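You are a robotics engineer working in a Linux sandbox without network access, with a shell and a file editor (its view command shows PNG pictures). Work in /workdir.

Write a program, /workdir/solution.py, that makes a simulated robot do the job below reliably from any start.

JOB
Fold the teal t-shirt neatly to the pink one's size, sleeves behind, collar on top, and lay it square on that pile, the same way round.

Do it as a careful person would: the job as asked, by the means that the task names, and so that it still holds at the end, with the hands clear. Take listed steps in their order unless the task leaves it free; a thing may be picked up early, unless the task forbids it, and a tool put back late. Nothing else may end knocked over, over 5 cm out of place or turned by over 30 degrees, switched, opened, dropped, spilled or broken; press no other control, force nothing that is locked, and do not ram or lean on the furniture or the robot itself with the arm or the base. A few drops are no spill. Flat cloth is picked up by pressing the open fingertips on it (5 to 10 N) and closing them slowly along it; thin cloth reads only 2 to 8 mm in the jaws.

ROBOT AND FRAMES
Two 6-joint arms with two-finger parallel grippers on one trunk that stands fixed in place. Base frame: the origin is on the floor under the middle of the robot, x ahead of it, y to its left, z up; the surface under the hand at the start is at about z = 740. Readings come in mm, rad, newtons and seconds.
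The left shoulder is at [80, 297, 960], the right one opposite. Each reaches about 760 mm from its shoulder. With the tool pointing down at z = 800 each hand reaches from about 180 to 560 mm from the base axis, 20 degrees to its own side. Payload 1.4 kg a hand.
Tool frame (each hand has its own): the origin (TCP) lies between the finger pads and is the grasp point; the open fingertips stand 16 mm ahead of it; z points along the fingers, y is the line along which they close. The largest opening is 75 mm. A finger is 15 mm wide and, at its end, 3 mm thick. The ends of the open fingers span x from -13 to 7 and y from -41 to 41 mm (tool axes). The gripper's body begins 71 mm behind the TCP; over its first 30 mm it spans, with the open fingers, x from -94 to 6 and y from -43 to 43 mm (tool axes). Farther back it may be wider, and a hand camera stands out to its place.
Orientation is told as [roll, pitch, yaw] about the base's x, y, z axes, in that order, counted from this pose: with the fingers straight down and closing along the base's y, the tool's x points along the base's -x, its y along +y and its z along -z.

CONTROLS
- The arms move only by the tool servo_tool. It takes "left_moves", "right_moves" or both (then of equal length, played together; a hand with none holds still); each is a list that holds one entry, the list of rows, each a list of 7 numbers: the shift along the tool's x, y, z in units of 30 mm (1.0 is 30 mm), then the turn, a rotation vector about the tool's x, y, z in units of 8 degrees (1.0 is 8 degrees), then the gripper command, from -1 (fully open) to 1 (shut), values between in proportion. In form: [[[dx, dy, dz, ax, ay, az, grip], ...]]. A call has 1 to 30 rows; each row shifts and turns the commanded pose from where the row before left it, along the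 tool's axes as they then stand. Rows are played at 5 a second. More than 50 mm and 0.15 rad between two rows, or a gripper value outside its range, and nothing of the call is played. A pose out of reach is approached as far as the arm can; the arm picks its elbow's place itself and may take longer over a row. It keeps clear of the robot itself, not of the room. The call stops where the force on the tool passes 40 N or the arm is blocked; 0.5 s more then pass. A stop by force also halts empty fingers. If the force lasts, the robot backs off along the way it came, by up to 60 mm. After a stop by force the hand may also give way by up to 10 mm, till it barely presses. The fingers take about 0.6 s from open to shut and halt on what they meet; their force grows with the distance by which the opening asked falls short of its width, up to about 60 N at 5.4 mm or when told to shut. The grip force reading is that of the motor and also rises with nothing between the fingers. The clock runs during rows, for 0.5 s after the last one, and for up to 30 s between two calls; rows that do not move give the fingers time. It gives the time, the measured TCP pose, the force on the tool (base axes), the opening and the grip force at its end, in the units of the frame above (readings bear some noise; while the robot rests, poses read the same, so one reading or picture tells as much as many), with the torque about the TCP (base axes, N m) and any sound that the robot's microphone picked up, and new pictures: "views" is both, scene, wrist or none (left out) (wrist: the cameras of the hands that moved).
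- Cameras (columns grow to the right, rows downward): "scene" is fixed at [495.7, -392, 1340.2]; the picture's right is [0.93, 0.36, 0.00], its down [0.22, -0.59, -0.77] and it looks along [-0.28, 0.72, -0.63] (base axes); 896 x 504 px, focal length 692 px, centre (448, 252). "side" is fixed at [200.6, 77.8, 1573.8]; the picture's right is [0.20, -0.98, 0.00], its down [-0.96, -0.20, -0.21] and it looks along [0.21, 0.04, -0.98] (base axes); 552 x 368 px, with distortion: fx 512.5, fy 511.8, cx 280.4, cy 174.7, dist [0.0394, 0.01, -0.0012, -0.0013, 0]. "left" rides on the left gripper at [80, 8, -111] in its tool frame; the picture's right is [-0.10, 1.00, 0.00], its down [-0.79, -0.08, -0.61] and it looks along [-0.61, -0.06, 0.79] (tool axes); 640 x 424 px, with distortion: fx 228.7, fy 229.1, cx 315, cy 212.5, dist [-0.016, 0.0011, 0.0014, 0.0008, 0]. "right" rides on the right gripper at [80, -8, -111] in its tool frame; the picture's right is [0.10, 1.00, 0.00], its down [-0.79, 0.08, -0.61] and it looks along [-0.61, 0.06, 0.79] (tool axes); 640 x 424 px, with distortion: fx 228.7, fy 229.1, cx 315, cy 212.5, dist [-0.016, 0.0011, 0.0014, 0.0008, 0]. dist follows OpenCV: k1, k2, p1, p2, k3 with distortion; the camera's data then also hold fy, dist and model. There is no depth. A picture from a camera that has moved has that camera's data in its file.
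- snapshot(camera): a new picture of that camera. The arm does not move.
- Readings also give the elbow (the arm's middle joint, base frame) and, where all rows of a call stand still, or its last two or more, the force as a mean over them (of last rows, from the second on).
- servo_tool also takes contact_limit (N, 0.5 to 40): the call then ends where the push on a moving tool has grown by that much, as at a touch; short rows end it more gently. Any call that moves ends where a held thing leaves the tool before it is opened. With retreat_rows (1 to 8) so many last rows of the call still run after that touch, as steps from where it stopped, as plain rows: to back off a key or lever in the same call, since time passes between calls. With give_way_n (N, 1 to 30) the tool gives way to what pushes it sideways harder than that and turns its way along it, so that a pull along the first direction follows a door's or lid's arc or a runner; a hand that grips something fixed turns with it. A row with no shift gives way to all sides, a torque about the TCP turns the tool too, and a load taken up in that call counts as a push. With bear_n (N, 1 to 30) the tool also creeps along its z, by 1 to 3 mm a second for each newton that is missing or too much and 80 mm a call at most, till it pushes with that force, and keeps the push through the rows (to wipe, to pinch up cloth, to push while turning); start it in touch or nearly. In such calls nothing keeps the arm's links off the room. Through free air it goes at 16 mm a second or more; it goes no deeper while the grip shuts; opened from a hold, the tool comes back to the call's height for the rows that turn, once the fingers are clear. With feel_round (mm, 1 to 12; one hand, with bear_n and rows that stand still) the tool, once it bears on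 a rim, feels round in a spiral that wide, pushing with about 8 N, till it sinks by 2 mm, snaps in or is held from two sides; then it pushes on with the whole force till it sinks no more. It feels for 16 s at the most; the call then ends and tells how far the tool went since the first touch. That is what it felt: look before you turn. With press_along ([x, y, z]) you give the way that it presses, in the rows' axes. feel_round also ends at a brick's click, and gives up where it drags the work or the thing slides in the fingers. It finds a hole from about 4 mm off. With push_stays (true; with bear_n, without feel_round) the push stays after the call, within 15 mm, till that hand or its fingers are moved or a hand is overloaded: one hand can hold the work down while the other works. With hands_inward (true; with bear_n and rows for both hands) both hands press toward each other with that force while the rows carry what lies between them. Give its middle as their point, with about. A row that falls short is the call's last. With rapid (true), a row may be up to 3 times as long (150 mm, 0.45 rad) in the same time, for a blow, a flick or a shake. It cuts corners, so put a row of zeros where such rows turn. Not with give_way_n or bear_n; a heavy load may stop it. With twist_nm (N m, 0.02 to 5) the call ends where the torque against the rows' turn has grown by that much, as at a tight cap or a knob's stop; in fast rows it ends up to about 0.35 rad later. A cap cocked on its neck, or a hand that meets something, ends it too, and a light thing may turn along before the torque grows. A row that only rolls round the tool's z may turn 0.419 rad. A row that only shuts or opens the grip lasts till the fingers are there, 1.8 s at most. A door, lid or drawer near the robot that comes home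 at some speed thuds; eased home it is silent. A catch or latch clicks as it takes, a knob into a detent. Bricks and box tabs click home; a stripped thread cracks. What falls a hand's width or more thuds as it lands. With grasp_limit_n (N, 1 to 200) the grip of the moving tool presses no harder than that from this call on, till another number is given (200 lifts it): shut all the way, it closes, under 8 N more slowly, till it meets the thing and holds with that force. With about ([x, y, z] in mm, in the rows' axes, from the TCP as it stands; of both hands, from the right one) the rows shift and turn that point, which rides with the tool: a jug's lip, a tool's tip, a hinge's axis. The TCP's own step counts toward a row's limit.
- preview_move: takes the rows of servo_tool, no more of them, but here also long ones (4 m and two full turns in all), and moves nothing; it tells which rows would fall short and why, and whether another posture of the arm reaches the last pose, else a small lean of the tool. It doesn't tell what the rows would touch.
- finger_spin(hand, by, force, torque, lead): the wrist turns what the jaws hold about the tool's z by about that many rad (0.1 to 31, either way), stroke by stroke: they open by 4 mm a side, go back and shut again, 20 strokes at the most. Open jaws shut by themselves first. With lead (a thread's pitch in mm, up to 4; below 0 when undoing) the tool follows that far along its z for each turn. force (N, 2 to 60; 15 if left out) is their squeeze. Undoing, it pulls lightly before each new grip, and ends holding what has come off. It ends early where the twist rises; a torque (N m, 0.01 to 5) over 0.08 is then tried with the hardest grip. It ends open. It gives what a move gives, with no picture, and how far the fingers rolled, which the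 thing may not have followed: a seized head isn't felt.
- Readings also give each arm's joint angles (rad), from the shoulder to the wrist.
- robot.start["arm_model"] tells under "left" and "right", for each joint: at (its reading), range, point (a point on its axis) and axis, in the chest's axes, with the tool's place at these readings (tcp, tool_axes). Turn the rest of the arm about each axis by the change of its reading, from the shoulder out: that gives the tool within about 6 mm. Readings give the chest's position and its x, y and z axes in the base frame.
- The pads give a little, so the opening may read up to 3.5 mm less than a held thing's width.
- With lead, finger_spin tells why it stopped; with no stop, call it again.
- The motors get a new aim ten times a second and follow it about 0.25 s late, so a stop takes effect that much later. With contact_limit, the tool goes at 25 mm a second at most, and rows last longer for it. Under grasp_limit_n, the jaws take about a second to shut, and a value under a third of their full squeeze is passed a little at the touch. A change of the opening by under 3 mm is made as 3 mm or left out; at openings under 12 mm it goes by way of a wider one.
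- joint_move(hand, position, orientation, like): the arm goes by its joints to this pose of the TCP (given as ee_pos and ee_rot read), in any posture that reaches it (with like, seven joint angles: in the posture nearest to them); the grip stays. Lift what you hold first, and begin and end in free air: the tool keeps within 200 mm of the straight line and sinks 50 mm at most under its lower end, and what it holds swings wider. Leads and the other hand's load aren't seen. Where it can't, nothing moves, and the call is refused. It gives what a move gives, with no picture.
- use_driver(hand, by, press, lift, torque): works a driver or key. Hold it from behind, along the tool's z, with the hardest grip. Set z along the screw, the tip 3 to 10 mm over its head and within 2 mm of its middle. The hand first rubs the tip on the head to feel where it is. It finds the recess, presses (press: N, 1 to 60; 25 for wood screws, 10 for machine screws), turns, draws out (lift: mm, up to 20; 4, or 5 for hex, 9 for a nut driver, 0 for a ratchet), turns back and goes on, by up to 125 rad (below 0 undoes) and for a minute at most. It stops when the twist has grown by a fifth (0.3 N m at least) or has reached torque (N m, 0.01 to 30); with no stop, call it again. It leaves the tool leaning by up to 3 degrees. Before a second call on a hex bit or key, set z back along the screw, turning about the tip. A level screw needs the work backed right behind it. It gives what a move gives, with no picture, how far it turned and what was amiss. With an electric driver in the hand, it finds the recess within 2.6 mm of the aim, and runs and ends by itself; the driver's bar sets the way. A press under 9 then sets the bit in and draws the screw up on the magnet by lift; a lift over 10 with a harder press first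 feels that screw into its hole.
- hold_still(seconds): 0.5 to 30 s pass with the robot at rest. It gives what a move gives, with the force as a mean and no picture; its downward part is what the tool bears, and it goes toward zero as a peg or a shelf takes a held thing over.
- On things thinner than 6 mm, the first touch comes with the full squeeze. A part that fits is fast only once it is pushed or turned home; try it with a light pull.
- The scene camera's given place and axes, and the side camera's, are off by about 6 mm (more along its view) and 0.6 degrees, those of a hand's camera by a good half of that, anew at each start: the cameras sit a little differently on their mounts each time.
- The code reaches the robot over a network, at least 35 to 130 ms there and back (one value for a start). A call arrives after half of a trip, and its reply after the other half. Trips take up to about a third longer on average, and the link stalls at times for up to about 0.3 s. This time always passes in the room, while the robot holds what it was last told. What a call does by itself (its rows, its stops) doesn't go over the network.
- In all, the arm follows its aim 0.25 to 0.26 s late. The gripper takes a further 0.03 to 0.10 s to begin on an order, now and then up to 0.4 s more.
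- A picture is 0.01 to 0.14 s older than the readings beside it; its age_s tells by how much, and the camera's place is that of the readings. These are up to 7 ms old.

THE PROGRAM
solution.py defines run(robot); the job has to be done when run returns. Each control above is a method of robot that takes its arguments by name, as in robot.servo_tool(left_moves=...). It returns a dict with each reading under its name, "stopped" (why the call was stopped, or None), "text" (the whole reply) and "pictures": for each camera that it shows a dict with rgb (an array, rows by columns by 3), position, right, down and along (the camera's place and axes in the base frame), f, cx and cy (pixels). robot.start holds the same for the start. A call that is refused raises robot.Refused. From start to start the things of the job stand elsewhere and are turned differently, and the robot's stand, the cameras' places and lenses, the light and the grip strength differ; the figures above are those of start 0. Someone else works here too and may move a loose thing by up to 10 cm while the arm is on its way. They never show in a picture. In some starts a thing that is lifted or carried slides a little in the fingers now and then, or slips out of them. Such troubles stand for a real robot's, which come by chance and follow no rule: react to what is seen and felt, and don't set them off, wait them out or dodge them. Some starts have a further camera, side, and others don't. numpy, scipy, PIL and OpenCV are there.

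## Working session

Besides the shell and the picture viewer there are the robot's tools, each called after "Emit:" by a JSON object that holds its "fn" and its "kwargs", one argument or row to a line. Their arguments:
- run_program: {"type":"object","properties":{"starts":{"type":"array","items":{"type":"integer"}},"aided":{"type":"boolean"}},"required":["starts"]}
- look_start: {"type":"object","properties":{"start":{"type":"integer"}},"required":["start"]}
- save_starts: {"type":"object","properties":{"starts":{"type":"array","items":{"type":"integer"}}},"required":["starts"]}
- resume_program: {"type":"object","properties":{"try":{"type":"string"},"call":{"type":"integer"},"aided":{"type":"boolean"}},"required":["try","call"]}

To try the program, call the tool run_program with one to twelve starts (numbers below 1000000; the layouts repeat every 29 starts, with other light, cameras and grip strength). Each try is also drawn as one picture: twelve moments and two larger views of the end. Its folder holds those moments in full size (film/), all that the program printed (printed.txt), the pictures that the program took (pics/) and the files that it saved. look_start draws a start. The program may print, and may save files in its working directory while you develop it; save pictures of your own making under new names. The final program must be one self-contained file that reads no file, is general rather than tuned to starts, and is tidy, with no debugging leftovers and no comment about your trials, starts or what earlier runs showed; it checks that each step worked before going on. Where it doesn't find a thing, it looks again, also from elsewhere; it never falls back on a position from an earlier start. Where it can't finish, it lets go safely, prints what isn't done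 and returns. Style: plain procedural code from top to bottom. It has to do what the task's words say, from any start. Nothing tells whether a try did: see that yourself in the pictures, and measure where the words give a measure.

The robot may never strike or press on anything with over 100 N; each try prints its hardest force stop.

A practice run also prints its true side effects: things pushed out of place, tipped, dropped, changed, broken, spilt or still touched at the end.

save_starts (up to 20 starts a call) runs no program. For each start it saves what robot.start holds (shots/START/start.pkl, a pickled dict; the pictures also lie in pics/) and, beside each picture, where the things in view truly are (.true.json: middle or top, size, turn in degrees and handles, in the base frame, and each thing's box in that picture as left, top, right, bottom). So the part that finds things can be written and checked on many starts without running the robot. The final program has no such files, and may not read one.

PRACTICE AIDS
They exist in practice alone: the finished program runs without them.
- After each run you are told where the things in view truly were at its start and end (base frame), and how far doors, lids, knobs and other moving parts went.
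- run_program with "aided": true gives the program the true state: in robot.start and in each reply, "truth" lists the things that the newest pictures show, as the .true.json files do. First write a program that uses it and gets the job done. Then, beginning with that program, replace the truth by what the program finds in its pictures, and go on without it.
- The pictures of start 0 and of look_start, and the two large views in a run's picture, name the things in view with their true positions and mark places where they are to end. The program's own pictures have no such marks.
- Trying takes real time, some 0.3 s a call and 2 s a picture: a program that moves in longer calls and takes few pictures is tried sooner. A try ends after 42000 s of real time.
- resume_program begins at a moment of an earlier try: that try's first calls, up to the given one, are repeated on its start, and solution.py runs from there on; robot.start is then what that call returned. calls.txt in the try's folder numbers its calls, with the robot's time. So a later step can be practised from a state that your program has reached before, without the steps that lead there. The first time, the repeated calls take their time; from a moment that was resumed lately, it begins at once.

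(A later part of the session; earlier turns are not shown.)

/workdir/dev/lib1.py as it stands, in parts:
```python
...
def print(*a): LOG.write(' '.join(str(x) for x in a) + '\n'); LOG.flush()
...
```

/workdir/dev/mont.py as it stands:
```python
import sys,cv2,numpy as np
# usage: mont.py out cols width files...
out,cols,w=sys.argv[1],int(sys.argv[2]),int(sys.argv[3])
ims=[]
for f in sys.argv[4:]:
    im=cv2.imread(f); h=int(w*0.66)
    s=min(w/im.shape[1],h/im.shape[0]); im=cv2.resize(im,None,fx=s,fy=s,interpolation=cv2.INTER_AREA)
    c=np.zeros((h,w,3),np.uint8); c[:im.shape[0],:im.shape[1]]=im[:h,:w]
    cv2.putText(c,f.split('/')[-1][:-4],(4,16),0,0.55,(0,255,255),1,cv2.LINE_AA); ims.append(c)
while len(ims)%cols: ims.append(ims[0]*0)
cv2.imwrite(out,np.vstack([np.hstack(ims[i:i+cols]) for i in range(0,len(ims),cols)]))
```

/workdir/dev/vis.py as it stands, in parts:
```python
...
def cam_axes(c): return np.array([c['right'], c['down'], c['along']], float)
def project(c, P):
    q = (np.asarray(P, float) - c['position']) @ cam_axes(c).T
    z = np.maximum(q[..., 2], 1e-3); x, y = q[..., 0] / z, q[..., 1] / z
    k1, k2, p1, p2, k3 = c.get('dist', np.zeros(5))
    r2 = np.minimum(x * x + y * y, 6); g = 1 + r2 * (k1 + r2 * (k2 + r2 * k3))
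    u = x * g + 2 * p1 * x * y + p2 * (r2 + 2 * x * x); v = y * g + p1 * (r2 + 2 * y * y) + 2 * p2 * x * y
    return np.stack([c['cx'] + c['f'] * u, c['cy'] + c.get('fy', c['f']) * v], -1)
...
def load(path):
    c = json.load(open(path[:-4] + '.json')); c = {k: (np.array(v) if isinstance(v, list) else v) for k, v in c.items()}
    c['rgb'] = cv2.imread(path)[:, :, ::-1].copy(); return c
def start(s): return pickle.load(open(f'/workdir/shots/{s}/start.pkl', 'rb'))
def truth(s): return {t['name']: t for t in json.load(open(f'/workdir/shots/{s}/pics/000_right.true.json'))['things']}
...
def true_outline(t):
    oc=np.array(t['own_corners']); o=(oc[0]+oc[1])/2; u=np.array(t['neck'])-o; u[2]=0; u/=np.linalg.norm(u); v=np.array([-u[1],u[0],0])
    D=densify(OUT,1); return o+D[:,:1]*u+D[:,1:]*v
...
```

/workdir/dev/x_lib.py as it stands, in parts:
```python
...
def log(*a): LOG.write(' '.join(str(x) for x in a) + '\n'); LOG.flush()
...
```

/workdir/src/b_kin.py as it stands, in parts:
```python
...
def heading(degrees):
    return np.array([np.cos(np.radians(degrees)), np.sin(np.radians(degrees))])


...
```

```bash
cd /workdir; python3 dev/mont.py /tmp/m2.png 4 400 runs/009_start{5,19,21,12,8}/pics/007_right.png runs/009_start{26,25}/pics/008_right.png runs/009_start21/pics/007_scene.png runs/009_start{5,19,21,12,8}/pics/009_left.png runs/009_start{26,25}/pics/010_left.png runs/009_start8/pics/007_scene.png runs/009_start{5,19,21,12}/pics/022_right.png runs/009_start{5,19,21,12}/pics/000_left.png; for s in 5 26 19 21 25 12 8; do grep -m1 TRUE runs/009_start$s/log.txt; grep -E "A1 down|A2 down" runs/009_start$s/log.txt | cut -c1-80; done
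```

```text
   TRUE [[111, 29, 746], [219, -112, 846], [512, -198, 742], [419, 302, 742]] [593.0, 68.0, 742.0] 920.0 wall 170
  3 A1 down   t=4.2 r [221.4 -11.4 755.9] [-0. 12.  5.] F [-0. -1.  1.] w 42.2 0
  8 A2 down   t=16.1 l [560.6 -38.5 755. ] [  0. -29.  -8.] F [-8.  6.  1.] w 42
   TRUE [[119, 38, 729], [219, -110, 839], [516, -207, 742], [430, 304, 742]] [594.0, 63.0, 742.0] 918.0 wall 216
  3 A1 down   t=3.9 r [221.5 -11.6 755.3] [-0. 12.  5.] F [ 1. -1. -0.] w 42.1 0
  8 A2 down   t=19.9 l [563.3 -46.2 758. ] [  0. -31.  -7.] F [ 3. -1. -1.] w 42
   TRUE [[118, 41, 718], [218, -118, 843], [529, -198, 741], [421, 304, 742]] [597.0, 72.0, 742.0] 913.0 wall 176
  3 A1 down   t=4.0 r [220.8 -13.3 754.4] [-0. 12.  5.] F [-3. -3.  1.] w 42.0 0
  8 A2 down   t=15.2 l [567.6 -33.2 756.4] [  1. -30.  -5.] F [ 6. -6.  2.] w 41
   TRUE [[118, 40, 721], [227, -119, 846], [530, -203, 742], [424, 305, 742]] [596.0, 71.0, 742.0] 917.0 wall 149
  3 A1 down   t=3.9 r [220.1 -12.9 756.5] [-0. 12.  5.] F [0. 0. 1.] w 42.0 0.1 
  8 A2 down   t=15.3 l [569.4 -38.4 757. ] [  0. -32.  -4.] F [ 2. -2.  0.] w 42
   TRUE [[181, 44, 670], [222, -98, 826], [531, -196, 742], [433, 306, 742]] [606.0, 72.0, 742.0] 908.0 wall 266
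  3 A1 down   t=3.9 r [293.7  42.  756.4] [ 0. 12.  1.] F [-3. -3.  1.] w 42.1 0
  8 A2 down   t=20.5 l [575.3 -34.3 759. ] [  0. -32.  -6.] F [ 3. -2. -0.] w 42
   TRUE [[118, 38, 727], [217, -97, 834], [521, -197, 742], [422, 305, 742]] [595.0, 72.0, 742.0] 919.0 wall 147
  3 A1 down   t=4.1 r [220.8 -12.1 756. ] [ 0. 12.  5.] F [-1. -0.  1.] w 42.0 0
  8 A2 down   t=15.6 l [566.1 -34.4 756.1] [  0. -30.  -6.] F [ 1. -1.  1.] w 42
   TRUE [[189, -3, 650], [218, -120, 842], [542, -152, 742], [352, 322, 742]] [565.0, 124.0, 742.0] 911.0 wall 185
  3 A1 down   t=4.5 r [281.2  98.1 757.3] [ 0. 12.  4.] F [ 0. -0.  2.] w 42.0 0
  8 A2 down   t=16.7 l [554.2  19.6 748.8] [  1. -21.   5.] F [ 7. -5. -1.] w 42
```

View /tmp/m2.png

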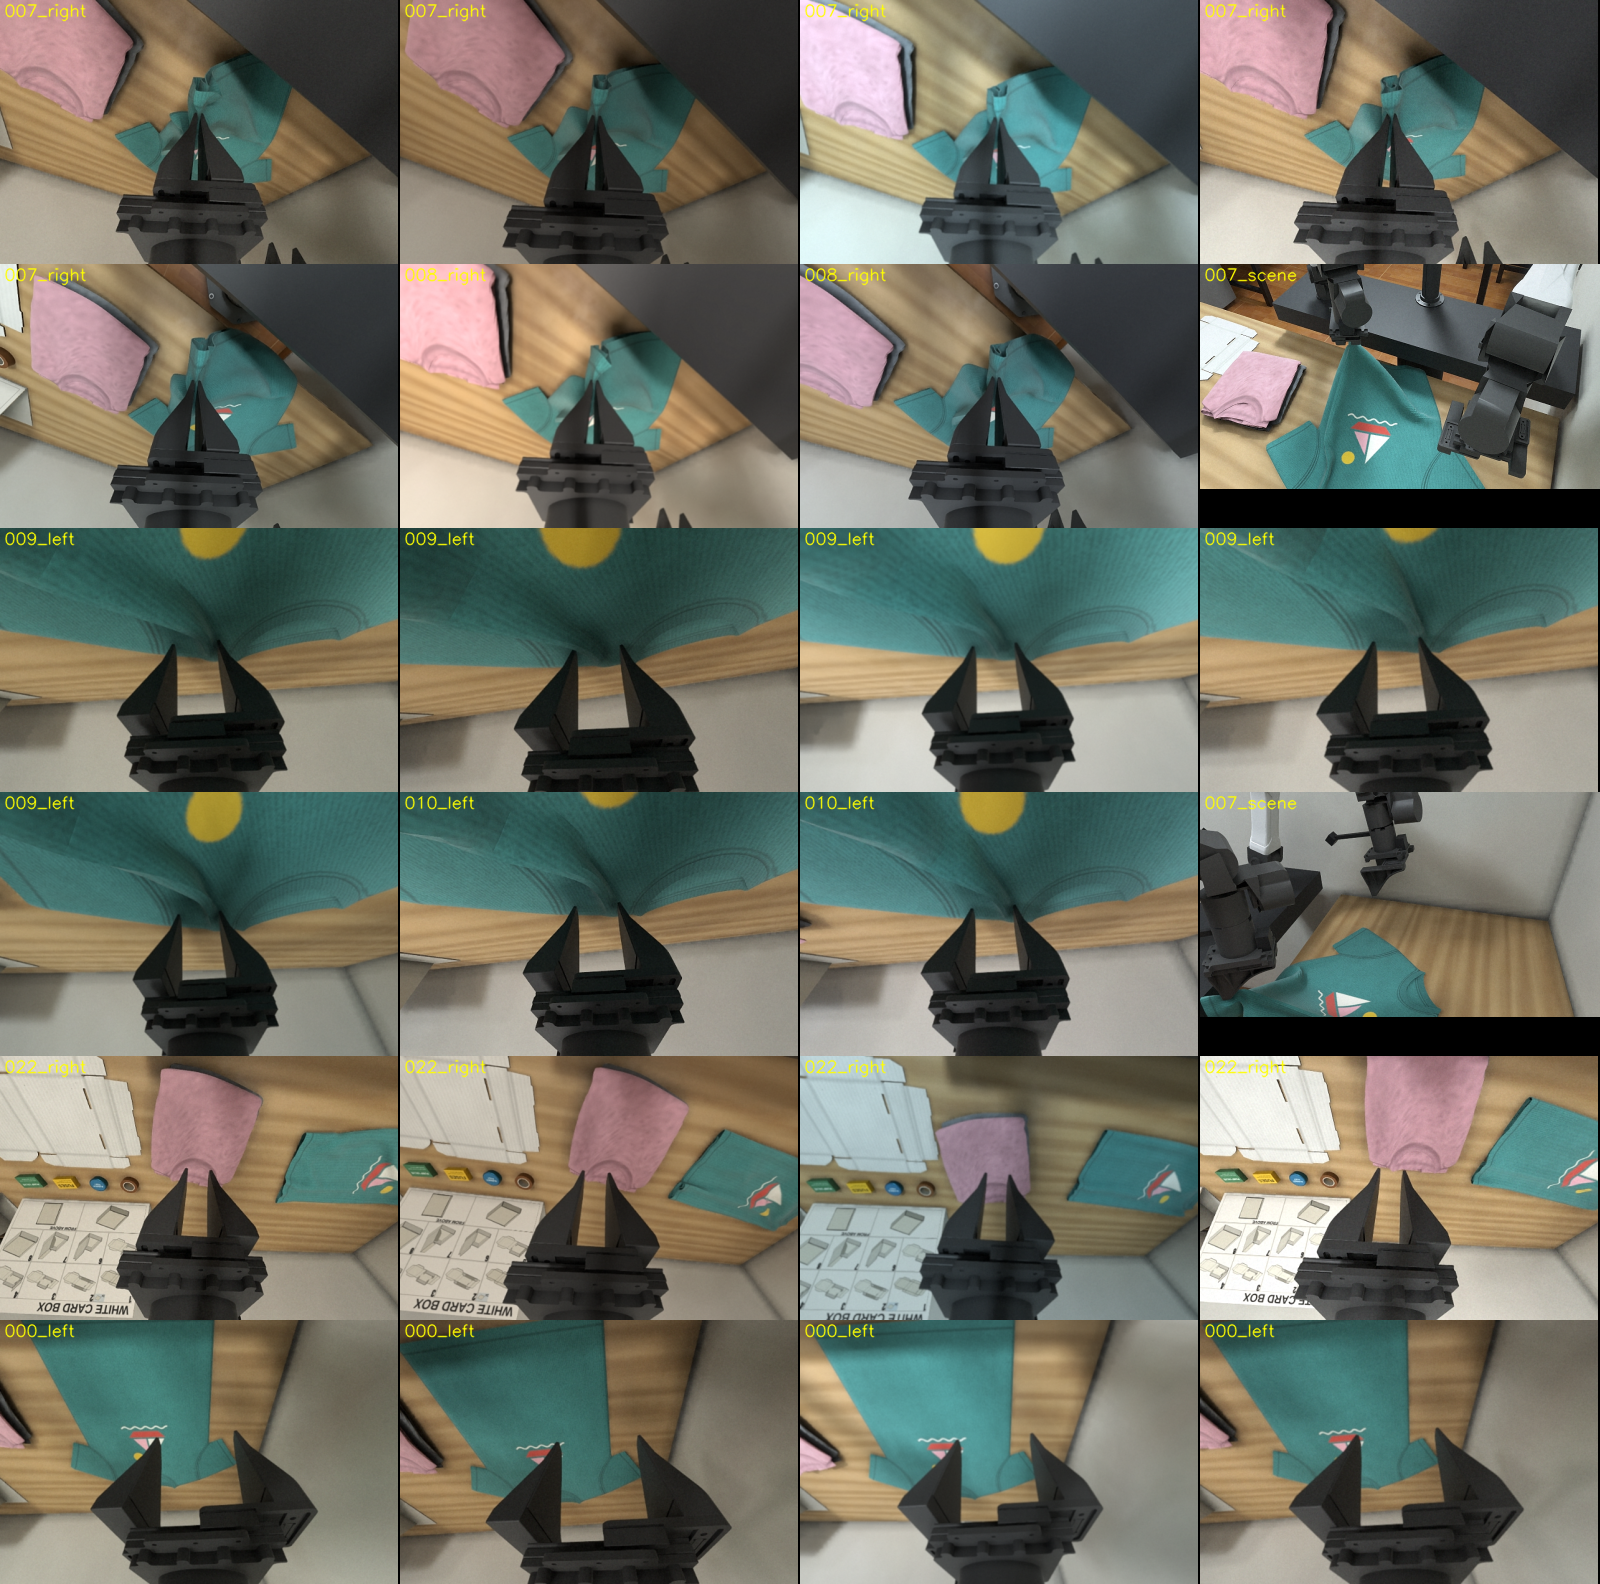

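```bash
cd /workdir/dev; cat > t7.py <<'E'
from vis import *
np.set_printoptions(precision=2,suppress=True,linewidth=200)
def feat(rgb):
    f=np.log(cv2.GaussianBlur(rgb,(0,0),1).astype(np.float32)+6); return np.dstack([f[...,0]-f[...,1],f[...,2]-f[...,1],np.exp(f[...,1])])
def poly(c,P):
    m=np.zeros(c['rgb'].shape[:2],np.uint8); cv2.fillPoly(m,[project(c,P).round().astype(np.int32)],1); return m
for s in range(29):
    d=start(s); T=truth(s); c=d['pictures']['right']; F=feat(c['rgb']); m=poly(c,true_outline(T['teal t-shirt'])[::5])
    grip=np.zeros_like(m); grip[330:380,230:400]=1
    free=np.ones_like(m); free[170:,130:520]=0
    teal=cv2.erode(m,np.ones((45,45)))&free; wood=cv2.dilate(m,np.ones((91,91)))&~cv2.dilate(m,np.ones((51,51)))&free; wood[:60]=0
    pk=T['folded pink t-shirt']; pink=poly(c,np.array(pk['centre'])+np.array([[60,60,10],[60,-60,10],[-60,-60,10],[-60,60,10]]))
    q=lambda k:np.median(F[k>0],0) if k.sum() else np.zeros(3)
    print('%2d'%s,'teal',q(teal),'wood',q(wood),'pink',q(pink),'grip',q(grip), 'L grip',np.median(feat(d['pictures']['left']['rgb'])[grip>0],0))
E
python3 t7.py
```

```text
 0 teal [ -0.6   -0.02 117.  ] wood [  0.18  -0.33 103.  ] pink [  0.24   0.06 163.  ] grip [-0.02  0.   48.  ] L grip [ 0.   -0.04 42.  ]
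 1 teal [ -0.66   0.01 128.  ] wood [  0.11  -0.29 122.  ] pink [  0.18   0.09 175.  ] grip [-0.08  0.02 55.  ] L grip [-0.03  0.   49.  ]
 2 teal [ -0.53  -0.07 108.  ] wood [ 0.22 -0.36 92.  ] pink [  0.29   0.01 157.  ] grip [ 0.04 -0.05 46.  ] L grip [ 0.   -0.03 45.  ]
 3 teal [ -0.62   0.   102.  ] wood [ 0.14 -0.29 95.  ] pink [  0.22   0.07 148.  ] grip [-0.05  0.02 41.  ] L grip [-0.03  0.   41.  ]
 4 teal [ -0.53  -0.05 114.  ] wood [  0.1   -0.14 118.  ] pink [  0.3    0.02 162.  ] grip [ 0.04 -0.03 50.  ] L grip [-0.08  0.03 29.  ]
 5 teal [ -0.56  -0.07 129.  ] wood [  0.21  -0.36 112.  ] pink [  0.27   0.02 173.  ] grip [ 0.02 -0.05 51.  ] L grip [ 0.   -0.07 38.  ]
 6 teal [ -0.53  -0.07 141.  ] wood [  0.06  -0.13 145.  ] pink [  0.26   0.01 191.  ] grip [ 0.02 -0.04 48.  ] L grip [ 0.   -0.06 45.  ]
 7 teal [ -0.58  -0.02 133.  ] wood [  0.18  -0.32 130.  ] pink [  0.23   0.06 206.  ] grip [ 0.  0. 60.] L grip [ 0.  0. 55.]
 8 teal [ -0.63  -0.01 109.  ] wood [ 0.15 -0.32 93.  ] pink [  0.21   0.06 154.  ] grip [-0.05  0.   45.  ] L grip [-0.04 -0.03 36.  ]
 9 teal [ -0.62  -0.03 134.  ] wood [  0.15  -0.34 129.  ] pink [  0.2    0.03 187.  ] grip [-0.05  0.   54.  ] L grip [-0.04 -0.03 53.  ]
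10 teal [ -0.59  -0.02 112.  ] wood [  0.16  -0.3  111.  ] pink [  0.23   0.06 160.  ] grip [-0.02  0.   47.  ] L grip [ 0.   -0.02 47.  ]
11 teal [ -0.5   -0.11 125.  ] wood [  0.26  -0.41 101.  ] pink [  0.32  -0.03 156.  ] grip [ 0.08 -0.1  52.  ] L grip [ 0.05 -0.08 41.  ]
12 teal [ -0.57  -0.02 142.  ] wood [  0.17  -0.3  144.  ] pink [  0.25   0.06 186.  ] grip [ 0.   -0.01 63.  ] L grip [ 0.   -0.03 45.  ]
13 teal [ -0.57  -0.05 138.  ] wood [  0.18  -0.33 128.  ] pink [  0.23   0.03 183.  ] grip [ 0.   -0.03 59.  ] L grip [ 0.06 -0.08 54.  ]
14 teal [ -0.64  -0.01 128.  ] wood [  0.13  -0.32 118.  ] pink [  0.2    0.07 173.  ] grip [-0.06  0.   60.  ] L grip [-0.04 -0.02 38.  ]
15 teal [ -0.53  -0.1  101.  ] wood [  0.08  -0.17 113.  ] pink [  0.29  -0.01 173.  ] grip [ 0.04 -0.08 59.  ] L grip [ 0.02 -0.08 41.  ]
16 teal [ -0.6   -0.02 124.  ] wood [  0.15  -0.3  103.  ] pink [  0.23   0.05 172.  ] grip [-0.03  0.   56.  ] L grip [-0.02 -0.02 40.  ]
17 teal [ -0.61  -0.02 114.  ] wood [  0.17  -0.33 102.  ] pink [  0.23   0.06 154.  ] grip [-0.03  0.   49.  ] L grip [ 0.   -0.05 45.  ]
18 teal [ -0.57  -0.06 109.  ] wood [ 0.19 -0.34 84.  ] pink [  0.26   0.02 156.  ] grip [ 0.   -0.04 54.  ] L grip [ 0.   -0.03 40.  ]
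19 teal [ -0.55  -0.06 105.  ] wood [  0.22  -0.37 100.  ] pink [  0.29   0.02 151.  ] grip [ 0.03 -0.05 47.  ] L grip [ 0.03 -0.08 39.  ]
20 teal [ -0.57  -0.04 162.  ] wood [  0.16  -0.28 126.  ] pink [  0.16   0.03 222.  ] grip [-0.01 -0.02 75.  ] L grip [-0.03  0.   64.  ]
21 teal [ -0.7    0.03 156.  ] wood [  0.07  -0.28 139.  ] pink [  0.12   0.11 211.  ] grip [-0.12  0.05 72.  ] L grip [-0.03  0.   49.  ]
22 teal [ -0.56  -0.02 142.  ] wood [  0.16  -0.29 142.  ] pink [  0.25   0.05 184.  ] grip [ 0.   -0.02 54.  ] L grip [ 0.   -0.02 39.  ]
23 teal [ -0.56  -0.06 126.  ] wood [  0.05  -0.14 117.  ] pink [  0.25   0.01 170.  ] grip [ 0.   -0.04 51.  ] L grip [ 0.05 -0.06 37.  ]
24 teal [ -0.5   -0.07 109.  ] wood [  0.22  -0.33 115.  ] pink [  0.32   0.01 160.  ] grip [ 0.06 -0.05 45.  ] L grip [ 0.   -0.04 38.  ]
25 teal [ -0.62   0.03 130.  ] wood [ 0.14 -0.26 98.  ] pink [  0.2   0.1 174. ] grip [-0.05  0.04 54.  ] L grip [ 0.  0. 45.]
26 teal [ -0.53  -0.06 123.  ] wood [  0.23  -0.36 117.  ] pink [  0.29   0.02 184.  ] grip [ 0.03 -0.04 55.  ] L grip [ 0.   -0.03 38.  ]
27 teal [ -0.63  -0.05 135.  ] wood [ 0.14 -0.36 99.  ] pink [  0.19   0.03 166.  ] grip [-0.06 -0.04 58.  ] L grip [ 0.  -0.1 37. ]
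28 teal [ -0.59  -0.06 115.  ] wood [ 0.18 -0.37 98.  ] pink [  0.24   0.02 157.  ] grip [-0.02 -0.06 53.  ] L grip [ 0.   -0.06 42.  ]
```

```bash
cd /workdir; python3 - <<'E'
import sys; sys.path.insert(0,'/workdir/dev')
from vis import *
ims=[]
for s,f in ((5,'022'),(19,'022'),(21,'022'),(8,'022'),(26,'023'),(25,'023')):
    c=load(f'runs/009_start{s}/pics/{f}_right.png'); im=c['rgb'][0:260,170:530,::-1]; ims.append(cv2.resize(im,None,fx=1.5,fy=1.5,interpolation=cv2.INTER_CUBIC))
for s in (5,19,21):
    c=load(f'runs/009_start{s}/pics/007_right.png'); im=c['rgb'][0:260,0:360,::-1]; ims.append(cv2.resize(im,None,fx=1.5,fy=1.5,interpolation=cv2.INTER_CUBIC))
cv2.imwrite('/tmp/m1.png',np.vstack([np.hstack(ims[i:i+3]) for i in range(0,9,3)]))
for s in range(29):
    T=truth(s); p=T['folded pink t-shirt']; g=T['folded grey t-shirt']; t=T['teal t-shirt']; oc=np.array(t['own_corners']); o=(oc[0]+oc[1])/2
    print(s,p['centre'][:2],p['yaw']+90,p['size'],'grey d',(np.array(g['centre'])-p['centre'])[:2],round(g['yaw']-p['yaw'],1),'hem',o[:2].round(), 'side' in start(s)['pictures'])
E
```

```text
0 [334.0, -323.0] 0.0 [215.0, 244.0, 21.0] grey d [-3.  3.] -3.0 hem [230. 116.] True
1 [324.0, -346.0] 0.0 [215.0, 244.0, 21.0] grey d [-3.  3.] -2.0 hem [172. 122.] True
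2 [348.0, -340.0] 4.0 [215.0, 244.0, 21.0] grey d [0. 6.] -2.0 hem [216. 155.] True
3 [388.0, -301.0] -10.0 [215.0, 244.0, 21.0] grey d [-2. -2.] -2.0 hem [192. 172.] True
4 [391.0, -301.0] -7.0 [215.0, 244.0, 21.0] grey d [-2. -3.] -3.0 hem [182. 134.] True
5 [339.0, -323.0] -10.0 [215.0, 244.0, 21.0] grey d [-2. -3.] -3.0 hem [187.  95.] True
6 [360.0, -296.0] -10.0 [215.0, 244.0, 21.0] grey d [-2. -3.] -2.0 hem [192. 156.] True
7 [391.0, -349.0] 1.0 [215.0, 244.0, 21.0] grey d [-3.  3.] -3.0 hem [175. 122.] True
8 [404.0, -269.0] -2.0 [215.0, 244.0, 21.0] grey d [-3.  1.] -2.0 hem [246. 204.] True
9 [391.0, -296.0] -12.0 [215.0, 244.0, 21.0] grey d [-2.  0.] -3.0 hem [226. 114.] True
10 [405.0, -330.0] 8.0 [215.0, 244.0, 21.0] grey d [1. 9.] -2.0 hem [180. 138.] True
11 [379.0, -293.0] 2.0 [215.0, 244.0, 21.0] grey d [-2.  5.] -2.0 hem [202. 155.] True
12 [310.0, -289.0] 0.0 [215.0, 244.0, 21.0] grey d [-2.  2.] -3.0 hem [187.  95.] True
13 [500.0, -288.0] 6.0 [215.0, 244.0, 21.0] grey d [0. 7.] -2.0 hem [214. 180.] True
14 [374.0, -306.0] 9.0 [215.0, 244.0, 21.0] grey d [ 0. 10.] -2.0 hem [212. 158.] True
15 [359.0, -287.0] -7.0 [215.0, 244.0, 21.0] grey d [-3. -2.] -2.0 hem [174. 184.] True
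16 [312.0, -311.0] 0.0 [215.0, 244.0, 21.0] grey d [-3.  2.] -3.0 hem [220. 116.] True
17 [433.0, -314.0] -11.0 [215.0, 244.0, 21.0] grey d [-2. -2.] -3.0 hem [214. 138.] True
18 [388.0, -283.0] 5.0 [215.0, 244.0, 21.0] grey d [1. 7.] -3.0 hem [230. 206.] True
19 [335.0, -276.0] -10.0 [215.0, 244.0, 21.0] grey d [-2. -3.] -2.0 hem [187.  95.] True
20 [441.0, -340.0] 4.0 [215.0, 244.0, 21.0] grey d [0. 6.] -3.0 hem [228. 148.] True
21 [396.0, -340.0] 12.0 [215.0, 244.0, 21.0] grey d [ 0. 10.] -2.0 hem [187.  95.] True
22 [335.0, -330.0] 9.0 [215.0, 244.0, 21.0] grey d [0. 9.] -3.0 hem [224. 160.] True
23 [420.0, -300.0] 3.0 [215.0, 244.0, 21.0] grey d [-2.  6.] -2.0 hem [214. 118.] True
24 [334.0, -294.0] -5.0 [215.0, 244.0, 21.0] grey d [-2. -1.] -2.0 hem [176. 120.] True
25 [442.0, -330.0] -7.0 [215.0, 244.0, 21.0] grey d [-2. -3.] -3.0 hem [264. 149.] True
26 [360.0, -336.0] 14.0 [215.0, 244.0, 21.0] grey d [-1.  9.] -3.0 hem [187.  95.] True
27 [463.0, -305.0] 1.0 [215.0, 244.0, 21.0] grey d [-3.  4.] -3.0 hem [285. 167.] True
28 [460.0, -272.0] -1.0 [215.0, 244.0, 21.0] grey d [-3.  2.] -2.0 hem [232. 181.] True
```

View /tmp/m1.png

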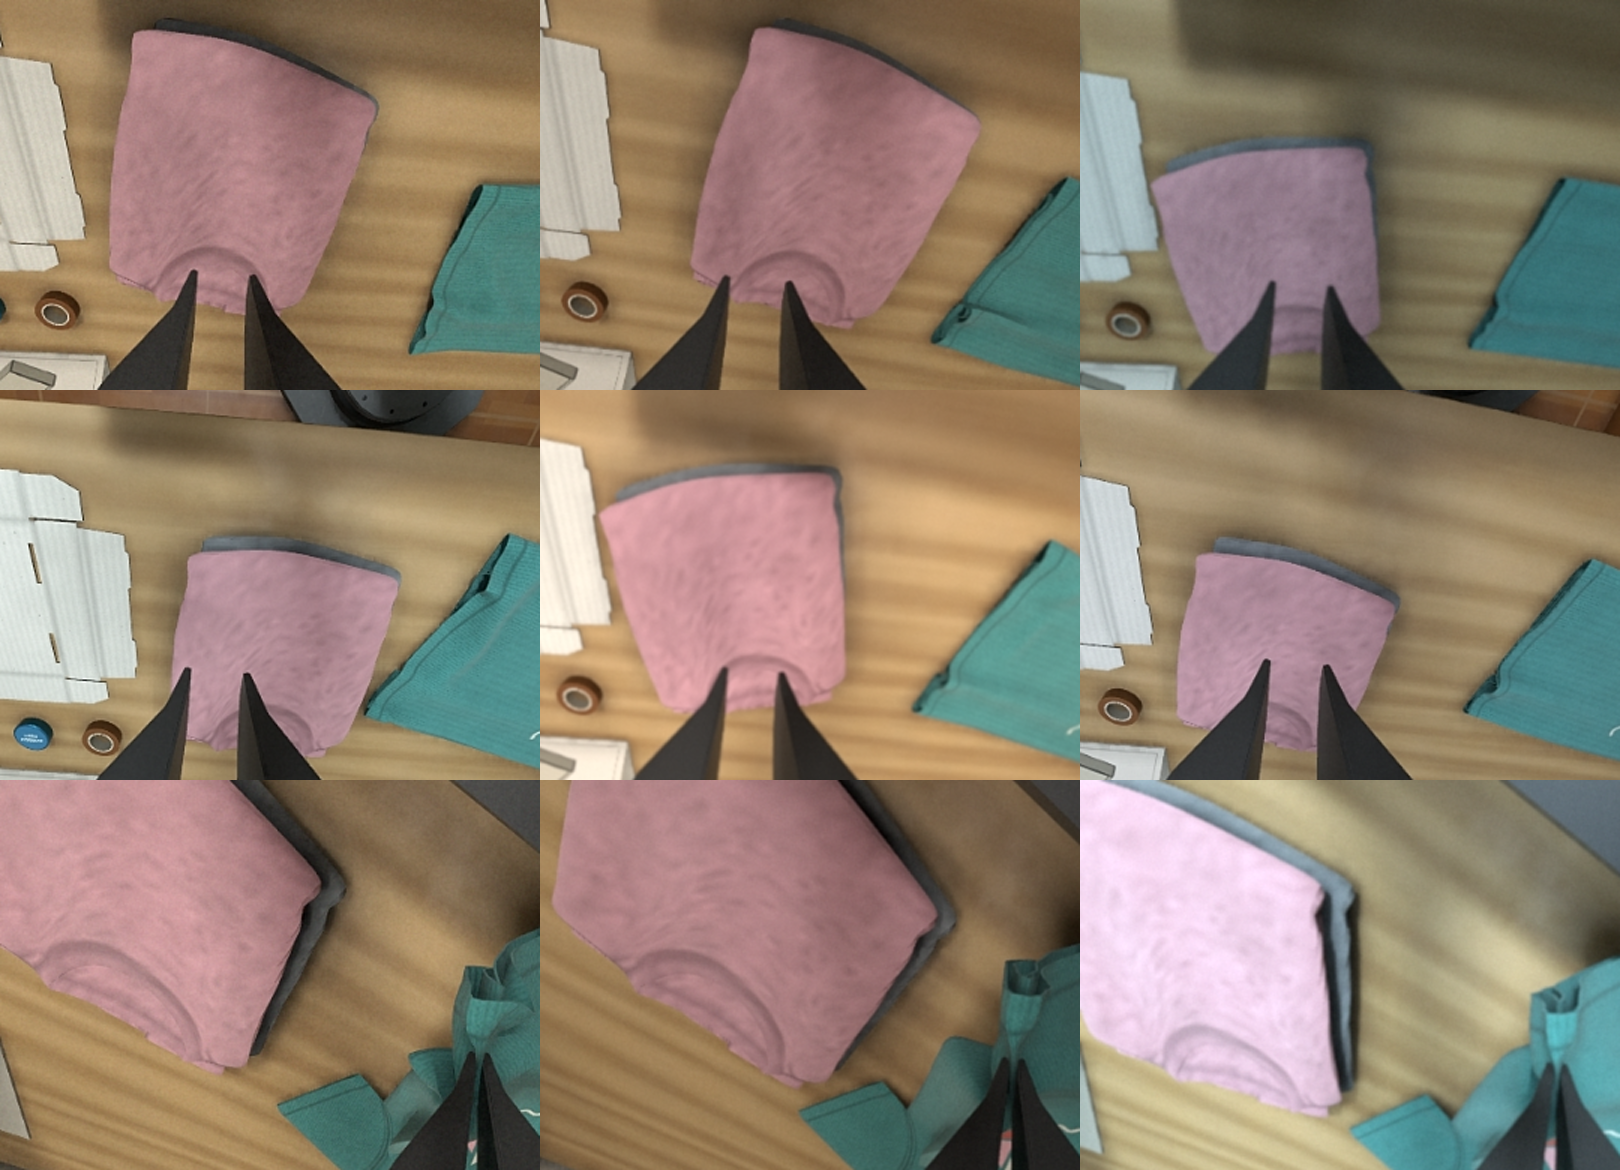

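```bash
cd /workdir; cat > src/a_head.py <<'E'
"""Folds the teal t-shirt and lays it on the pile of folded shirts.

Both hands lift the shirt by its right fold line and lay it down to and fro, which tucks both sides and
sleeves behind. They then lift that strip by its middle and lay it, halved, on the pile. Every grasp and
the lay on the pile are aimed by the camera of the hand that does them.

Lengths are in mm and angles in degrees. A frame on the table is (x, y, heading); on a shirt, u runs from
the hem to the collar and v to the left. A hand's aim is (x, y, z, yaw, tilt) of its fingertips.
"""
import cv2
import numpy as np
from scipy.optimize import least_squares
from scipy.spatial import cKDTree
from scipy.spatial.transform import Rotation as Rot, Slerp

LEFT, RIGHT = HANDS = ('left', 'right')
SIDE = {LEFT: 1.0, RIGHT: -1.0}
DOWN = np.diag([-1.0, 1.0, -1.0])       # tool axes with the fingers straight down
TIP = 16.0                              # fingertips ahead of the TCP
TABLE = 740.0
CLOTH = TABLE + 2                       # top of the flat shirt
PILE_RIM = TABLE + 31                   # middle of the top shirt's rounded edge
PILE_TOP = TABLE + 41

HALF_SHIRT = [(0, 182), (296, 182), (282, 214), (383, 279), (456, 166), (484, 80), (500, 59), (489, 40), (484, 0)]
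SHIRT = np.array(HALF_SHIRT + [(u, -v) for u, v in HALF_SHIRT[-2::-1]], float)
E
cat > src/d_see.py <<'E'


# ---------------------------------------------------------------- seeing

def place(frame, points):
    """Points given in a frame on the table, in the base frame."""
    cos, sin = heading(frame[2])
    return np.asarray(points, float)[..., :2] @ [[cos, sin], [-sin, cos]] + frame[:2]


def within(frame, points):
    """Points given in the base frame, in a frame on the table."""
    cos, sin = heading(frame[2])
    return (np.asarray(points, float)[..., :2] - frame[:2]) @ [[cos, -sin], [sin, cos]]


def along_outline(corners, z):
    """Points 1 mm apart round a polygon, at the height z."""
    ring = np.vstack([corners, corners[:1]])
    way = np.r_[0, np.cumsum(np.linalg.norm(np.diff(ring, axis=0), axis=1))]
    at = np.arange(0, way[-1])
    return np.c_[np.interp(at, way, ring[:, 0]), np.interp(at, way, ring[:, 1]), np.full(len(at), z)]


def tints(rgb):
    """Red and blue against green, as logarithms, so that shade does not change them."""
    shade = np.log(cv2.GaussianBlur(rgb.astype(np.float32), (0, 0), 1.0) + 6)
    return shade[..., [0, 2]] - shade[..., [1]]


def colour_cast(picture):
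    """The tint that a hand's camera gives to its own grey gripper."""
    return np.median(tints(picture['rgb'])[330:380, 230:400], axis=(0, 1))


def to_pixels(view, points):
    seen = (points - view['position']) @ view['axes'].T
    return seen[:, :2] / np.maximum(seen[:, 2:], 1.0) * np.diag(view['lens'])[:2] + view['lens'][:2, 2]


def to_level(view, pixels, z):
    rays = np.c_[pixels, np.ones(len(pixels))] @ np.linalg.inv(view['lens']).T @ view['axes']
    return view['position'] + rays * (z - view['position'][2]) / np.minimum(rays[:, 2:], -1e-3)


def read_picture(picture, cast, tip, axes, opening):
    """A hand camera's picture without lens distortion, sorted into colours."""
    lens = np.array([[picture['f'], 0, picture['cx']], [0, picture.get('fy', picture['f']), picture['cy']], [0, 0, 1]])
    rgb = cv2.undistort(picture['rgb'], lens, np.array(picture.get('dist', np.zeros(5)), float))
    view = dict(lens=lens, tip=tip, position=np.array(picture['position'], float),
                axes=np.array([picture['right'], picture['down'], picture['along']], float))
    ends = [(x, y * (opening / 2 + 7), 4) for x in (-17, 11) for y in (-1, 1)]
    body = [(x, y * 54, z) for x in (-96, 10) for y in (-1, 1) for z in (-75, -117)]
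    gripper = cv2.convexHull(to_pixels(view, tip + np.array(ends + body) @ axes.T).astype(np.int32))
    free = cv2.fillConvexPoly(np.pad(np.ones(np.array(rgb.shape[:2]) - 6, np.uint8), 3), gripper, 0) > 0
    red, blue = np.moveaxis(tints(rgb) - cast, -1, 0)
    teal = red < -0.2
    sure = red < -0.38
    view.update(free=free, teal=teal & grown(sure, 3), wood=(red > 0.04) & (red < 0.42) & (blue < -0.16),
                pink=(red + blue > 0.12) & (blue > -0.1) & (red < 0.6) & (rgb[..., 0] > 70))
    view['print'] = ~teal & (rgb[..., 0] > 1.7 * np.median(rgb[..., 0][sure])) if sure.any() else sure
    return view


def grown(mask, pixels):
    return cv2.dilate(mask.astype(np.uint8), np.ones((2 * pixels + 1, 2 * pixels + 1))) > 0


def leaned(view, lean):
    """The view with its camera turned about the fingertips by lean[:2] and raised by lean[2]."""
    turn = Rot.from_rotvec([lean[0], lean[1], 0], degrees=True).as_matrix()
    return dict(view, axes=view['axes'] @ turn.T, position=view['tip'] + turn @ (view['position'] - view['tip']) + [0, 0, lean[2]])


def rim_of(view, inside, outside):
    """Pixels on the rim of the patches of inside where outside borders them, and the rim's normals there."""
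    soft = cv2.GaussianBlur(inside.astype(np.float32), (0, 0), 1.5)
    rims = cv2.findContours((soft > 0.5).astype(np.uint8), cv2.RETR_LIST, cv2.CHAIN_APPROX_NONE)[0]
    pixels = np.vstack([np.zeros((0, 2), int)] + [rim[:, 0] for rim in rims if len(rim) > 30])
    pixels = pixels[(view['free'] & grown(outside, 4))[pixels[:, 1], pixels[:, 0]]]
    slope = np.dstack(np.gradient(soft)[::-1])[pixels[:, 1], pixels[:, 0]]
    normals = -slope / (np.linalg.norm(slope, axis=1, keepdims=True) + 1e-6)
    return pixels + 0.5 * normals, normals


def from_above(view, picture, z, step):
    """The picture as seen from above on the level z: cell (i, j) lies at step * (i, j) + CORNER."""
    cells = np.moveaxis(np.mgrid[:int(900 / step), :int(1300 / step)], 0, -1)
    points = np.c_[(step * cells + CORNER).reshape(-1, 2), np.full(cells.size // 2, z)]
    pixels = to_pixels(view, points).reshape(cells.shape).astype(np.float32)
    return cv2.remap(picture.astype(np.float32), pixels, None, cv2.INTER_LINEAR)


def largest_patch(view, mask, z):
    """The points, 2 mm apart, that the largest patch of the mask covers on the level z, holes and all."""
    top = (from_above(view, mask, z, 2) > 0.5).astype(np.uint8)
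    rims = cv2.findContours(cv2.morphologyEx(top, cv2.MORPH_OPEN, np.ones((3, 3))), cv2.RETR_EXTERNAL, cv2.CHAIN_APPROX_SIMPLE)[0]
    patch = np.zeros_like(top)
    if rims:
        cv2.fillPoly(patch, [max(rims, key=cv2.contourArea)], 1)
    return 2.0 * np.argwhere(patch) + CORNER


def search_shirt(view, headings, u_from=-50):
    """The frame in which the shirt's shape, from u_from to the collar, best covers teal amid bare table."""
    top = from_above(view, view['teal'] * 1.0 - view['wood'], CLOTH, 5)
    cells = 5.0 * np.moveaxis(np.mgrid[-70:71, -70:71], 0, -1)
    best = (-np.inf, None)
    for angle in headings:
        frame = np.r_[-300 * heading(angle), angle]
        shape = cv2.fillPoly(np.zeros(cells.shape[:2], np.uint8), [(place(frame, SHIRT)[:, ::-1] / 5 + 70).round().astype(np.int32)], 1)
        stencil = (2.0 * shape - grown(shape, 8)) * (within(frame, cells)[..., 0] > u_from)
        score = cv2.filter2D(top, -1, stencil.astype(np.float32), borderType=cv2.BORDER_CONSTANT)
        if score.max() > best[0]:
            best = score.max(), frame + np.r_[5.0 * np.array(np.unravel_index(score.argmax(), score.shape)) + CORNER, 0]
    return best[1]


def match(view, rim, model, frame, lean=(0, 0, 0)):
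    """Lays the model's points on the rim; the camera may lean, as the arm's readings are only roughly right.

    Returns the model's frame, the lean, and the share of the model in view that has met the rim.
    """
    pixels, normals = rim
    if len(pixels) < 60:
        return np.array(frame), np.array(lean), 0.0

    def drawn(guess, points):
        return to_pixels(leaned(view, guess[3:]), np.c_[place(guess, points), points[:, 2]])

    def misses(guess, points, weight):
        return np.r_[weight * ((drawn(guess, points) - pixels) * normals).sum(1), (guess - start) * [0.1, 0.1, 0.3, 2, 2, 0.8]]

    guess = start = np.r_[frame, lean].astype(float)
    for reach in (25, 25, 18, 12, 8, 8, 5, 3, 2, 2):
        gaps, nearest = cKDTree(drawn(guess, model)).query(pixels)
        guess = least_squares(misses, guess, args=(model[nearest], 1 / (1 + (gaps / reach) ** 2)), max_nfev=4).x
    spots = drawn(guess, model)
    inside = spots[(spots > 0).all(1) & (spots < np.array(view['free'].shape[::-1]) - 1).all(1)]
    inside = inside[view['free'][inside[:, 1].astype(int), inside[:, 0].astype(int)]]
    return guess[:3], guess[3:], (cKDTree(pixels).query(inside)[0] < 3).sum() / max(len(inside), 150)
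E
sed -i 's/^PILE_TOP = TABLE + 41/PILE_TOP = TABLE + 41\nCORNER = np.array([50.0, -700.0])       # where pictures from above begin/' src/a_head.py
cat > dev/pt.py <<'E'
"""offline perception helpers"""
import sys; sys.path.insert(0,'/workdir/dev')
import vis, glob, time, pickle
for f in ('a_head','b_kin','d_see'): exec(open(f'/workdir/src/{f}.py').read())
np.set_printoptions(precision=1,suppress=True,linewidth=200)
def offline(path,opening=42):
    c=vis.load(path); h='left' if 'left' in path else 'right'; d=vis.start(0); c0=d['pictures'][h]; R0=Rot.from_euler('xyz',d[h+'_ee_rot']).as_matrix()@DOWN
    M=R0.T@vis.cam_axes(c0).T; off=R0.T@(np.array(c0['position'])-d[h+'_ee_pos']); R=vis.cam_axes(c).T@M.T; tip=c['position']-R@off+16*R[:,2]
    import os; cast=colour_cast(vis.load(os.path.dirname(path)+f'/000_{h}.png'))
    v=read_picture(c,cast,tip,R,opening); v['rgb']=cv2.undistort(c['rgb'],v['lens'],np.array(c['dist'],float)); return v
def true_frame(s):
    t=vis.truth(s%29)['teal t-shirt']; oc=np.array(t['own_corners'])[:,:2]; o=(oc[0]+oc[1])/2; u=np.array(t['neck'][:2])-o; return np.r_[o,np.degrees(np.arctan2(u[1],u[0]))]
def draw(v,rim,model,frame,lean,text=''):
    im=v['rgb'][:,:,::-1].copy(); im[~v['free']]//=2
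    for x,y in rim[0].round().astype(int): im[y,x]=(0,255,255)
    for x,y in to_pixels(leaned(v,lean),np.c_[place(frame,model),model[:,2]])[::4]:
        if 0<=x<639 and 0<=y<423: cv2.circle(im,(int(round(x)),int(round(y))),1,(0,0,255),-1)
    cv2.putText(im,text,(5,415),0,0.6,(0,255,255),2); return im
def sheet(ims,n,out='/tmp/m1.png',w=None):
    ims=list(ims)+[ims[0]*0]*(-len(ims)%n); im=np.vstack([np.hstack(ims[i:i+n]) for i in range(0,len(ims),n)])
    if w: im=cv2.resize(im,None,fx=w/im.shape[1],fy=w/im.shape[1],interpolation=cv2.INTER_AREA)
    cv2.imwrite(out,im)
E
cat > dev/t8.py <<'E'
exec(open('/workdir/dev/pt.py').read())
model=along_outline(SHIRT,CLOTH); ims=[]
for s in range(29):
    line='%2d'%s
    for h in HANDS:
        v=offline(f'/workdir/shots/{s}/pics/000_{h}.png',75); t0=time.time()
        g=search_shirt(v,range(-180,180,10)); t1=time.time(); rim=rim_of(v,v['teal'],v['wood']); f,lean,q=match(v,rim,model,g)
        line+='  %s guess %-18s err %-18s lean %-17s q %.2f (%.2f %.2f s)'%(h[0],(g-true_frame(s)).round(),f-true_frame(s),lean,q,t1-t0,time.time()-t1)
        if s<6: ims.append(draw(v,rim,model,f,lean,str(s)))
    print(line)
sheet(ims,3,w=1600)
E
python3 dev/t8.py
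```

```text
 0  l guess [-14.   4.  -1.]   err [ 0.4 -1.7  0.4]   lean [-0.2 -1.2  0.9]  q 0.88 (0.12 0.05 s)  r guess [-4. 28. -1.]      err [-4.9  4.2 -0.1]   lean [-2.1 -0.3 -2.2]  q 0.88 (0.12 0.04 s)
 1  l guess [ 2. -6. -1.]      err [-6.3 -3.7  0.1]   lean [1.2 0.6 4.5]     q 0.98 (0.12 0.04 s)  r guess [-8. 14. -1.]      err [-3.4 -1.6  0.5]   lean [-1.3 -1.3 -1.1]  q 0.91 (0.12 0.05 s)
 2  l guess [19.  2. -6.]      err [-10.3  -1.6  -0.2] lean [1.9 2.5 4.5]     q 0.96 (0.12 0.04 s)  r guess [-11.  32.  -6.]   err [-3.4 -0.3 -0.7]   lean [-1.7 -1.9 -1.7]  q 0.92 (0.12 0.06 s)
 3  l guess [48. -2. -3.]      err [  9.8 -11.9   1.1] lean [-0.5  5.6  2.7]  q 0.92 (0.12 0.04 s)  r guess [3. 6. 7.]         err [-6.8 10.4  0.9]   lean [-3.   1.2 -0.9]  q 0.87 (0.12 0.05 s)
 4  l guess [-42.  -4.  -1.]   err [ 7.2 -2.6  2.2]   lean [ 1.1 -3.2  5.5]  q 0.95 (0.16 0.08 s)  r guess [-22. -14.  -1.]   err [-5.4 -9.9  3.5]   lean [ 2.  -2.5  3. ]  q 0.92 (0.16 0.08 s)
 5  l guess [  8.  12. -10.]   err [-21.8  14.5  -5.2] lean [2.2 1.5 2.2]     q 0.99 (0.16 0.06 s)  r guess [-22.  10.   0.]   err [-22.4  -8.4   3.2] lean [-0.9 -0.4  3.3]  q 0.93 (0.16 0.06 s)
 6  l guess [-32.  26.  -6.]   err [-17.5  14.2  -2.2] lean [ 0.3 -2.5  3.8]  q 0.98 (0.16 0.06 s)  r guess [-52. -24.  -6.]   err [ 4.5 -9.9 -0.6]   lean [ 2.3 -5.1  4.1]  q 0.92 (0.16 0.06 s)
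 7  l guess [  0. -12.  -2.]   err [-2.5 -0.5 -1.4]   lean [1.9 0.6 4.8]     q 0.91 (0.15 0.07 s)  r guess [-15.  22.  -2.]   err [-3.8  1.7  0.1]   lean [-1.4 -2.1 -1.2]  q 0.89 (0.15 0.07 s)
 8  l guess [-6.  6.  0.]      err [ 9.3  4.7 -0.1]   lean [-1.3 -2.9  5.6]  q 1.00 (0.12 0.04 s)  r guess [-12.  36.   0.]   err [-10.3   2.1   2.1] lean [-2.8 -1.5 -1.5]  q 0.90 (0.12 0.04 s)
 9  l guess [14. -4. -4.]      err [-3.6 -5.3 -1.4]   lean [ 0.9  1.5 -3.3]  q 0.99 (0.12 0.04 s)  r guess [-11.  -1.   6.]   err [-3.9  5.1  2. ]   lean [-1.2 -1.1  0. ]  q 0.90 (0.12 0.05 s)
10  l guess [  6. -23.   2.]   err [ 1.7 -8.8 -1.3]   lean [0.  1.3 5.7]     q 0.99 (0.12 0.04 s)  r guess [-4.  2.  2.]      err [-17.   -1.9   1.1] lean [-1.2  0.   2.2]  q 0.94 (0.12 0.04 s)
11  l guess [-38.   0.   0.]   err [ 4.4 -7.   2. ]   lean [-0.9 -2.8  3.5]  q 0.96 (0.12 0.04 s)  r guess [-2. 25.  0.]      err [-12.7   7.4   2.3] lean [-2.7  0.8 -1.5]  q 0.87 (0.12 0.04 s)
12  l guess [ -7. -25.   0.]   err [-19.    5.7  -1.7] lean [ 2.7 -0.2  0.6]  q 0.95 (0.12 0.04 s)  r guess [-47. -20.   0.]   err [-25.5 -28.9   3.5] lean [-0.  -3.5  2.4]  q 0.96 (0.12 0.04 s)
13  l guess [ 2. 14. -1.]      err [ 9.4 -7.9  3.5]   lean [-1.7 -0.7  3.3]  q 0.93 (0.12 0.06 s)  r guess [1. 7. 9.]         err [-14.9   7.2   4.2] lean [-2.2  1.7  1.2]  q 0.89 (0.12 0.04 s)
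14  l guess [ 18. -13.   2.]   err [-0.7 -4.7 -0.1]   lean [0.9 2.5 0.4]     q 0.87 (0.11 0.04 s)  r guess [-2. 17.  2.]      err [-11.3   6.6   1.6] lean [-3.2  1.3 -2.6]  q 0.88 (0.11 0.04 s)
15  l guess [16. 12. -0.]      err [-0.  -6.   3.2]   lean [-0.3  1.3  3.9]  q 0.95 (0.12 0.04 s)  r guess [  0.   4. -10.]   err [18.3 -1.9 -4.3]   lean [ 1.2 -2.3  1.4]  q 0.92 (0.12 0.04 s)
16  l guess [  9.   1. -10.]   err [-8.5  2.6 -4.7]   lean [ 2.   1.3 -0.7]  q 0.93 (0.12 0.04 s)  r guess [ -0. -16.  -0.]   err [-1.4 -8.3  0.5]   lean [2.1 0.4 2.9]     q 0.91 (0.12 0.04 s)
17  l guess [ 6. -8.  1.]      err [ 1.2  2.6 -0.5]   lean [ 0.2  0.5 -4. ]  q 0.90 (0.11 0.05 s)  r guess [ 6. 28.  1.]      err [-6.4 19.  -1.5]   lean [-2.8  2.3 -2. ]  q 0.84 (0.12 0.05 s)
18  l guess [ -5. -10.   5.]   err [ 0.5 -2.   1. ]   lean [-0.1 -0.6 -0.7]  q 0.90 (0.15 0.07 s)  r guess [-5. -6.  5.]      err [-6.9  1.5  0.9]   lean [-1.   0.4 -0.5]  q 0.89 (0.15 0.06 s)
19  l guess [ 28. -10.   0.]   err [-1.3  1.8 -0.1]   lean [ 2.7  2.6 -5. ]  q 0.89 (0.15 0.06 s)  r guess [-2. 20.  0.]      err [-1.2  3.2 -1. ]   lean [-2.8 -0.7 -3.2]  q 0.90 (0.15 0.07 s)
20  l guess [12. 15. -8.]      err [-7.6  3.4 -1.3]   lean [ 0.5  0.5 -3.8]  q 0.87 (0.15 0.07 s)  r guess [ 18. -18.   2.]   err [11.9  3.4 -2.8]   lean [0.9 1.6 1.5]     q 0.90 (0.15 0.06 s)
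21  l guess [  8.  22. -10.]   err [-12.4   7.1  -4.3] lean [0.5 2.  5.2]     q 0.99 (0.15 0.06 s)  r guess [ 8. 20.  0.]      err [-2.8  5.4  2.5]   lean [-1.   1.7  0.8]  q 0.91 (0.15 0.07 s)
22  l guess [10. -3. -5.]      err [-4.7 -2.7 -2.3]   lean [1.  1.8 2. ]     q 1.00 (0.15 0.06 s)  r guess [15. 22. -5.]      err [ 8.1  4.3 -1.3]   lean [-0.5  0.   0.3]  q 0.89 (0.15 0.06 s)
23  l guess [-8. -8. -0.]      err [-7.  -4.6  1.5]   lean [ 1.9 -1.   2.9]  q 0.99 (0.15 0.05 s)  r guess [ -4. -54.  -0.]   err [ 13.  -14.1  -2.4] lean [ 4.9 -2.8  5.8]  q 0.94 (0.15 0.06 s)
24  l guess [-51.  63. -10.]   err [-26.2  23.2  -5.8] lean [-1.9 -2.6  3.8]  q 0.91 (0.15 0.06 s)  r guess [-10. -14.  -0.]   err [ 1.5  0.4 -2.2]   lean [ 0.6 -1.2  4. ]  q 0.96 (0.15 0.06 s)
25  l guess [ 5.  3. -6.]      err [-1.8 -7.3 -2.9]   lean [0.2 1.7 4.3]     q 0.91 (0.15 0.06 s)  r guess [-10. -49.   4.]   err [ 9.8 -8.  -1.8]   lean [ 2.7 -0.5  2.6]  q 0.82 (0.15 0.05 s)
26  l guess [-2.  0.  0.]      err [-1.  -2.2  0.1]   lean [-0.3  0.5  1.5]  q 0.88 (0.15 0.06 s)  r guess [3. 0. 0.]         err [3.6 1.2 0.6]      lean [0.9 0.2 2.5]     q 0.92 (0.15 0.06 s)
27  l guess [-15.  -7.   0.]   err [ -0.3 -11.6   1. ] lean [-0.4 -4.9  1.6]  q 0.91 (0.15 0.06 s)  r guess [-5. 13.  0.]      err [-1.7  8.  -1.3]   lean [-1.9 -0.1 -1.6]  q 0.91 (0.15 0.06 s)
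28  l guess [ 12. -16.   0.]   err [  3.2 -11.5   0.9] lean [0.7 1.9 0.9]     q 0.98 (0.15 0.06 s)  r guess [479. -64. 160.]   err [467.7 -76.  154.6] lean [1.  0.1 0.9]     q 0.28 (0.15 0.07 s)
```

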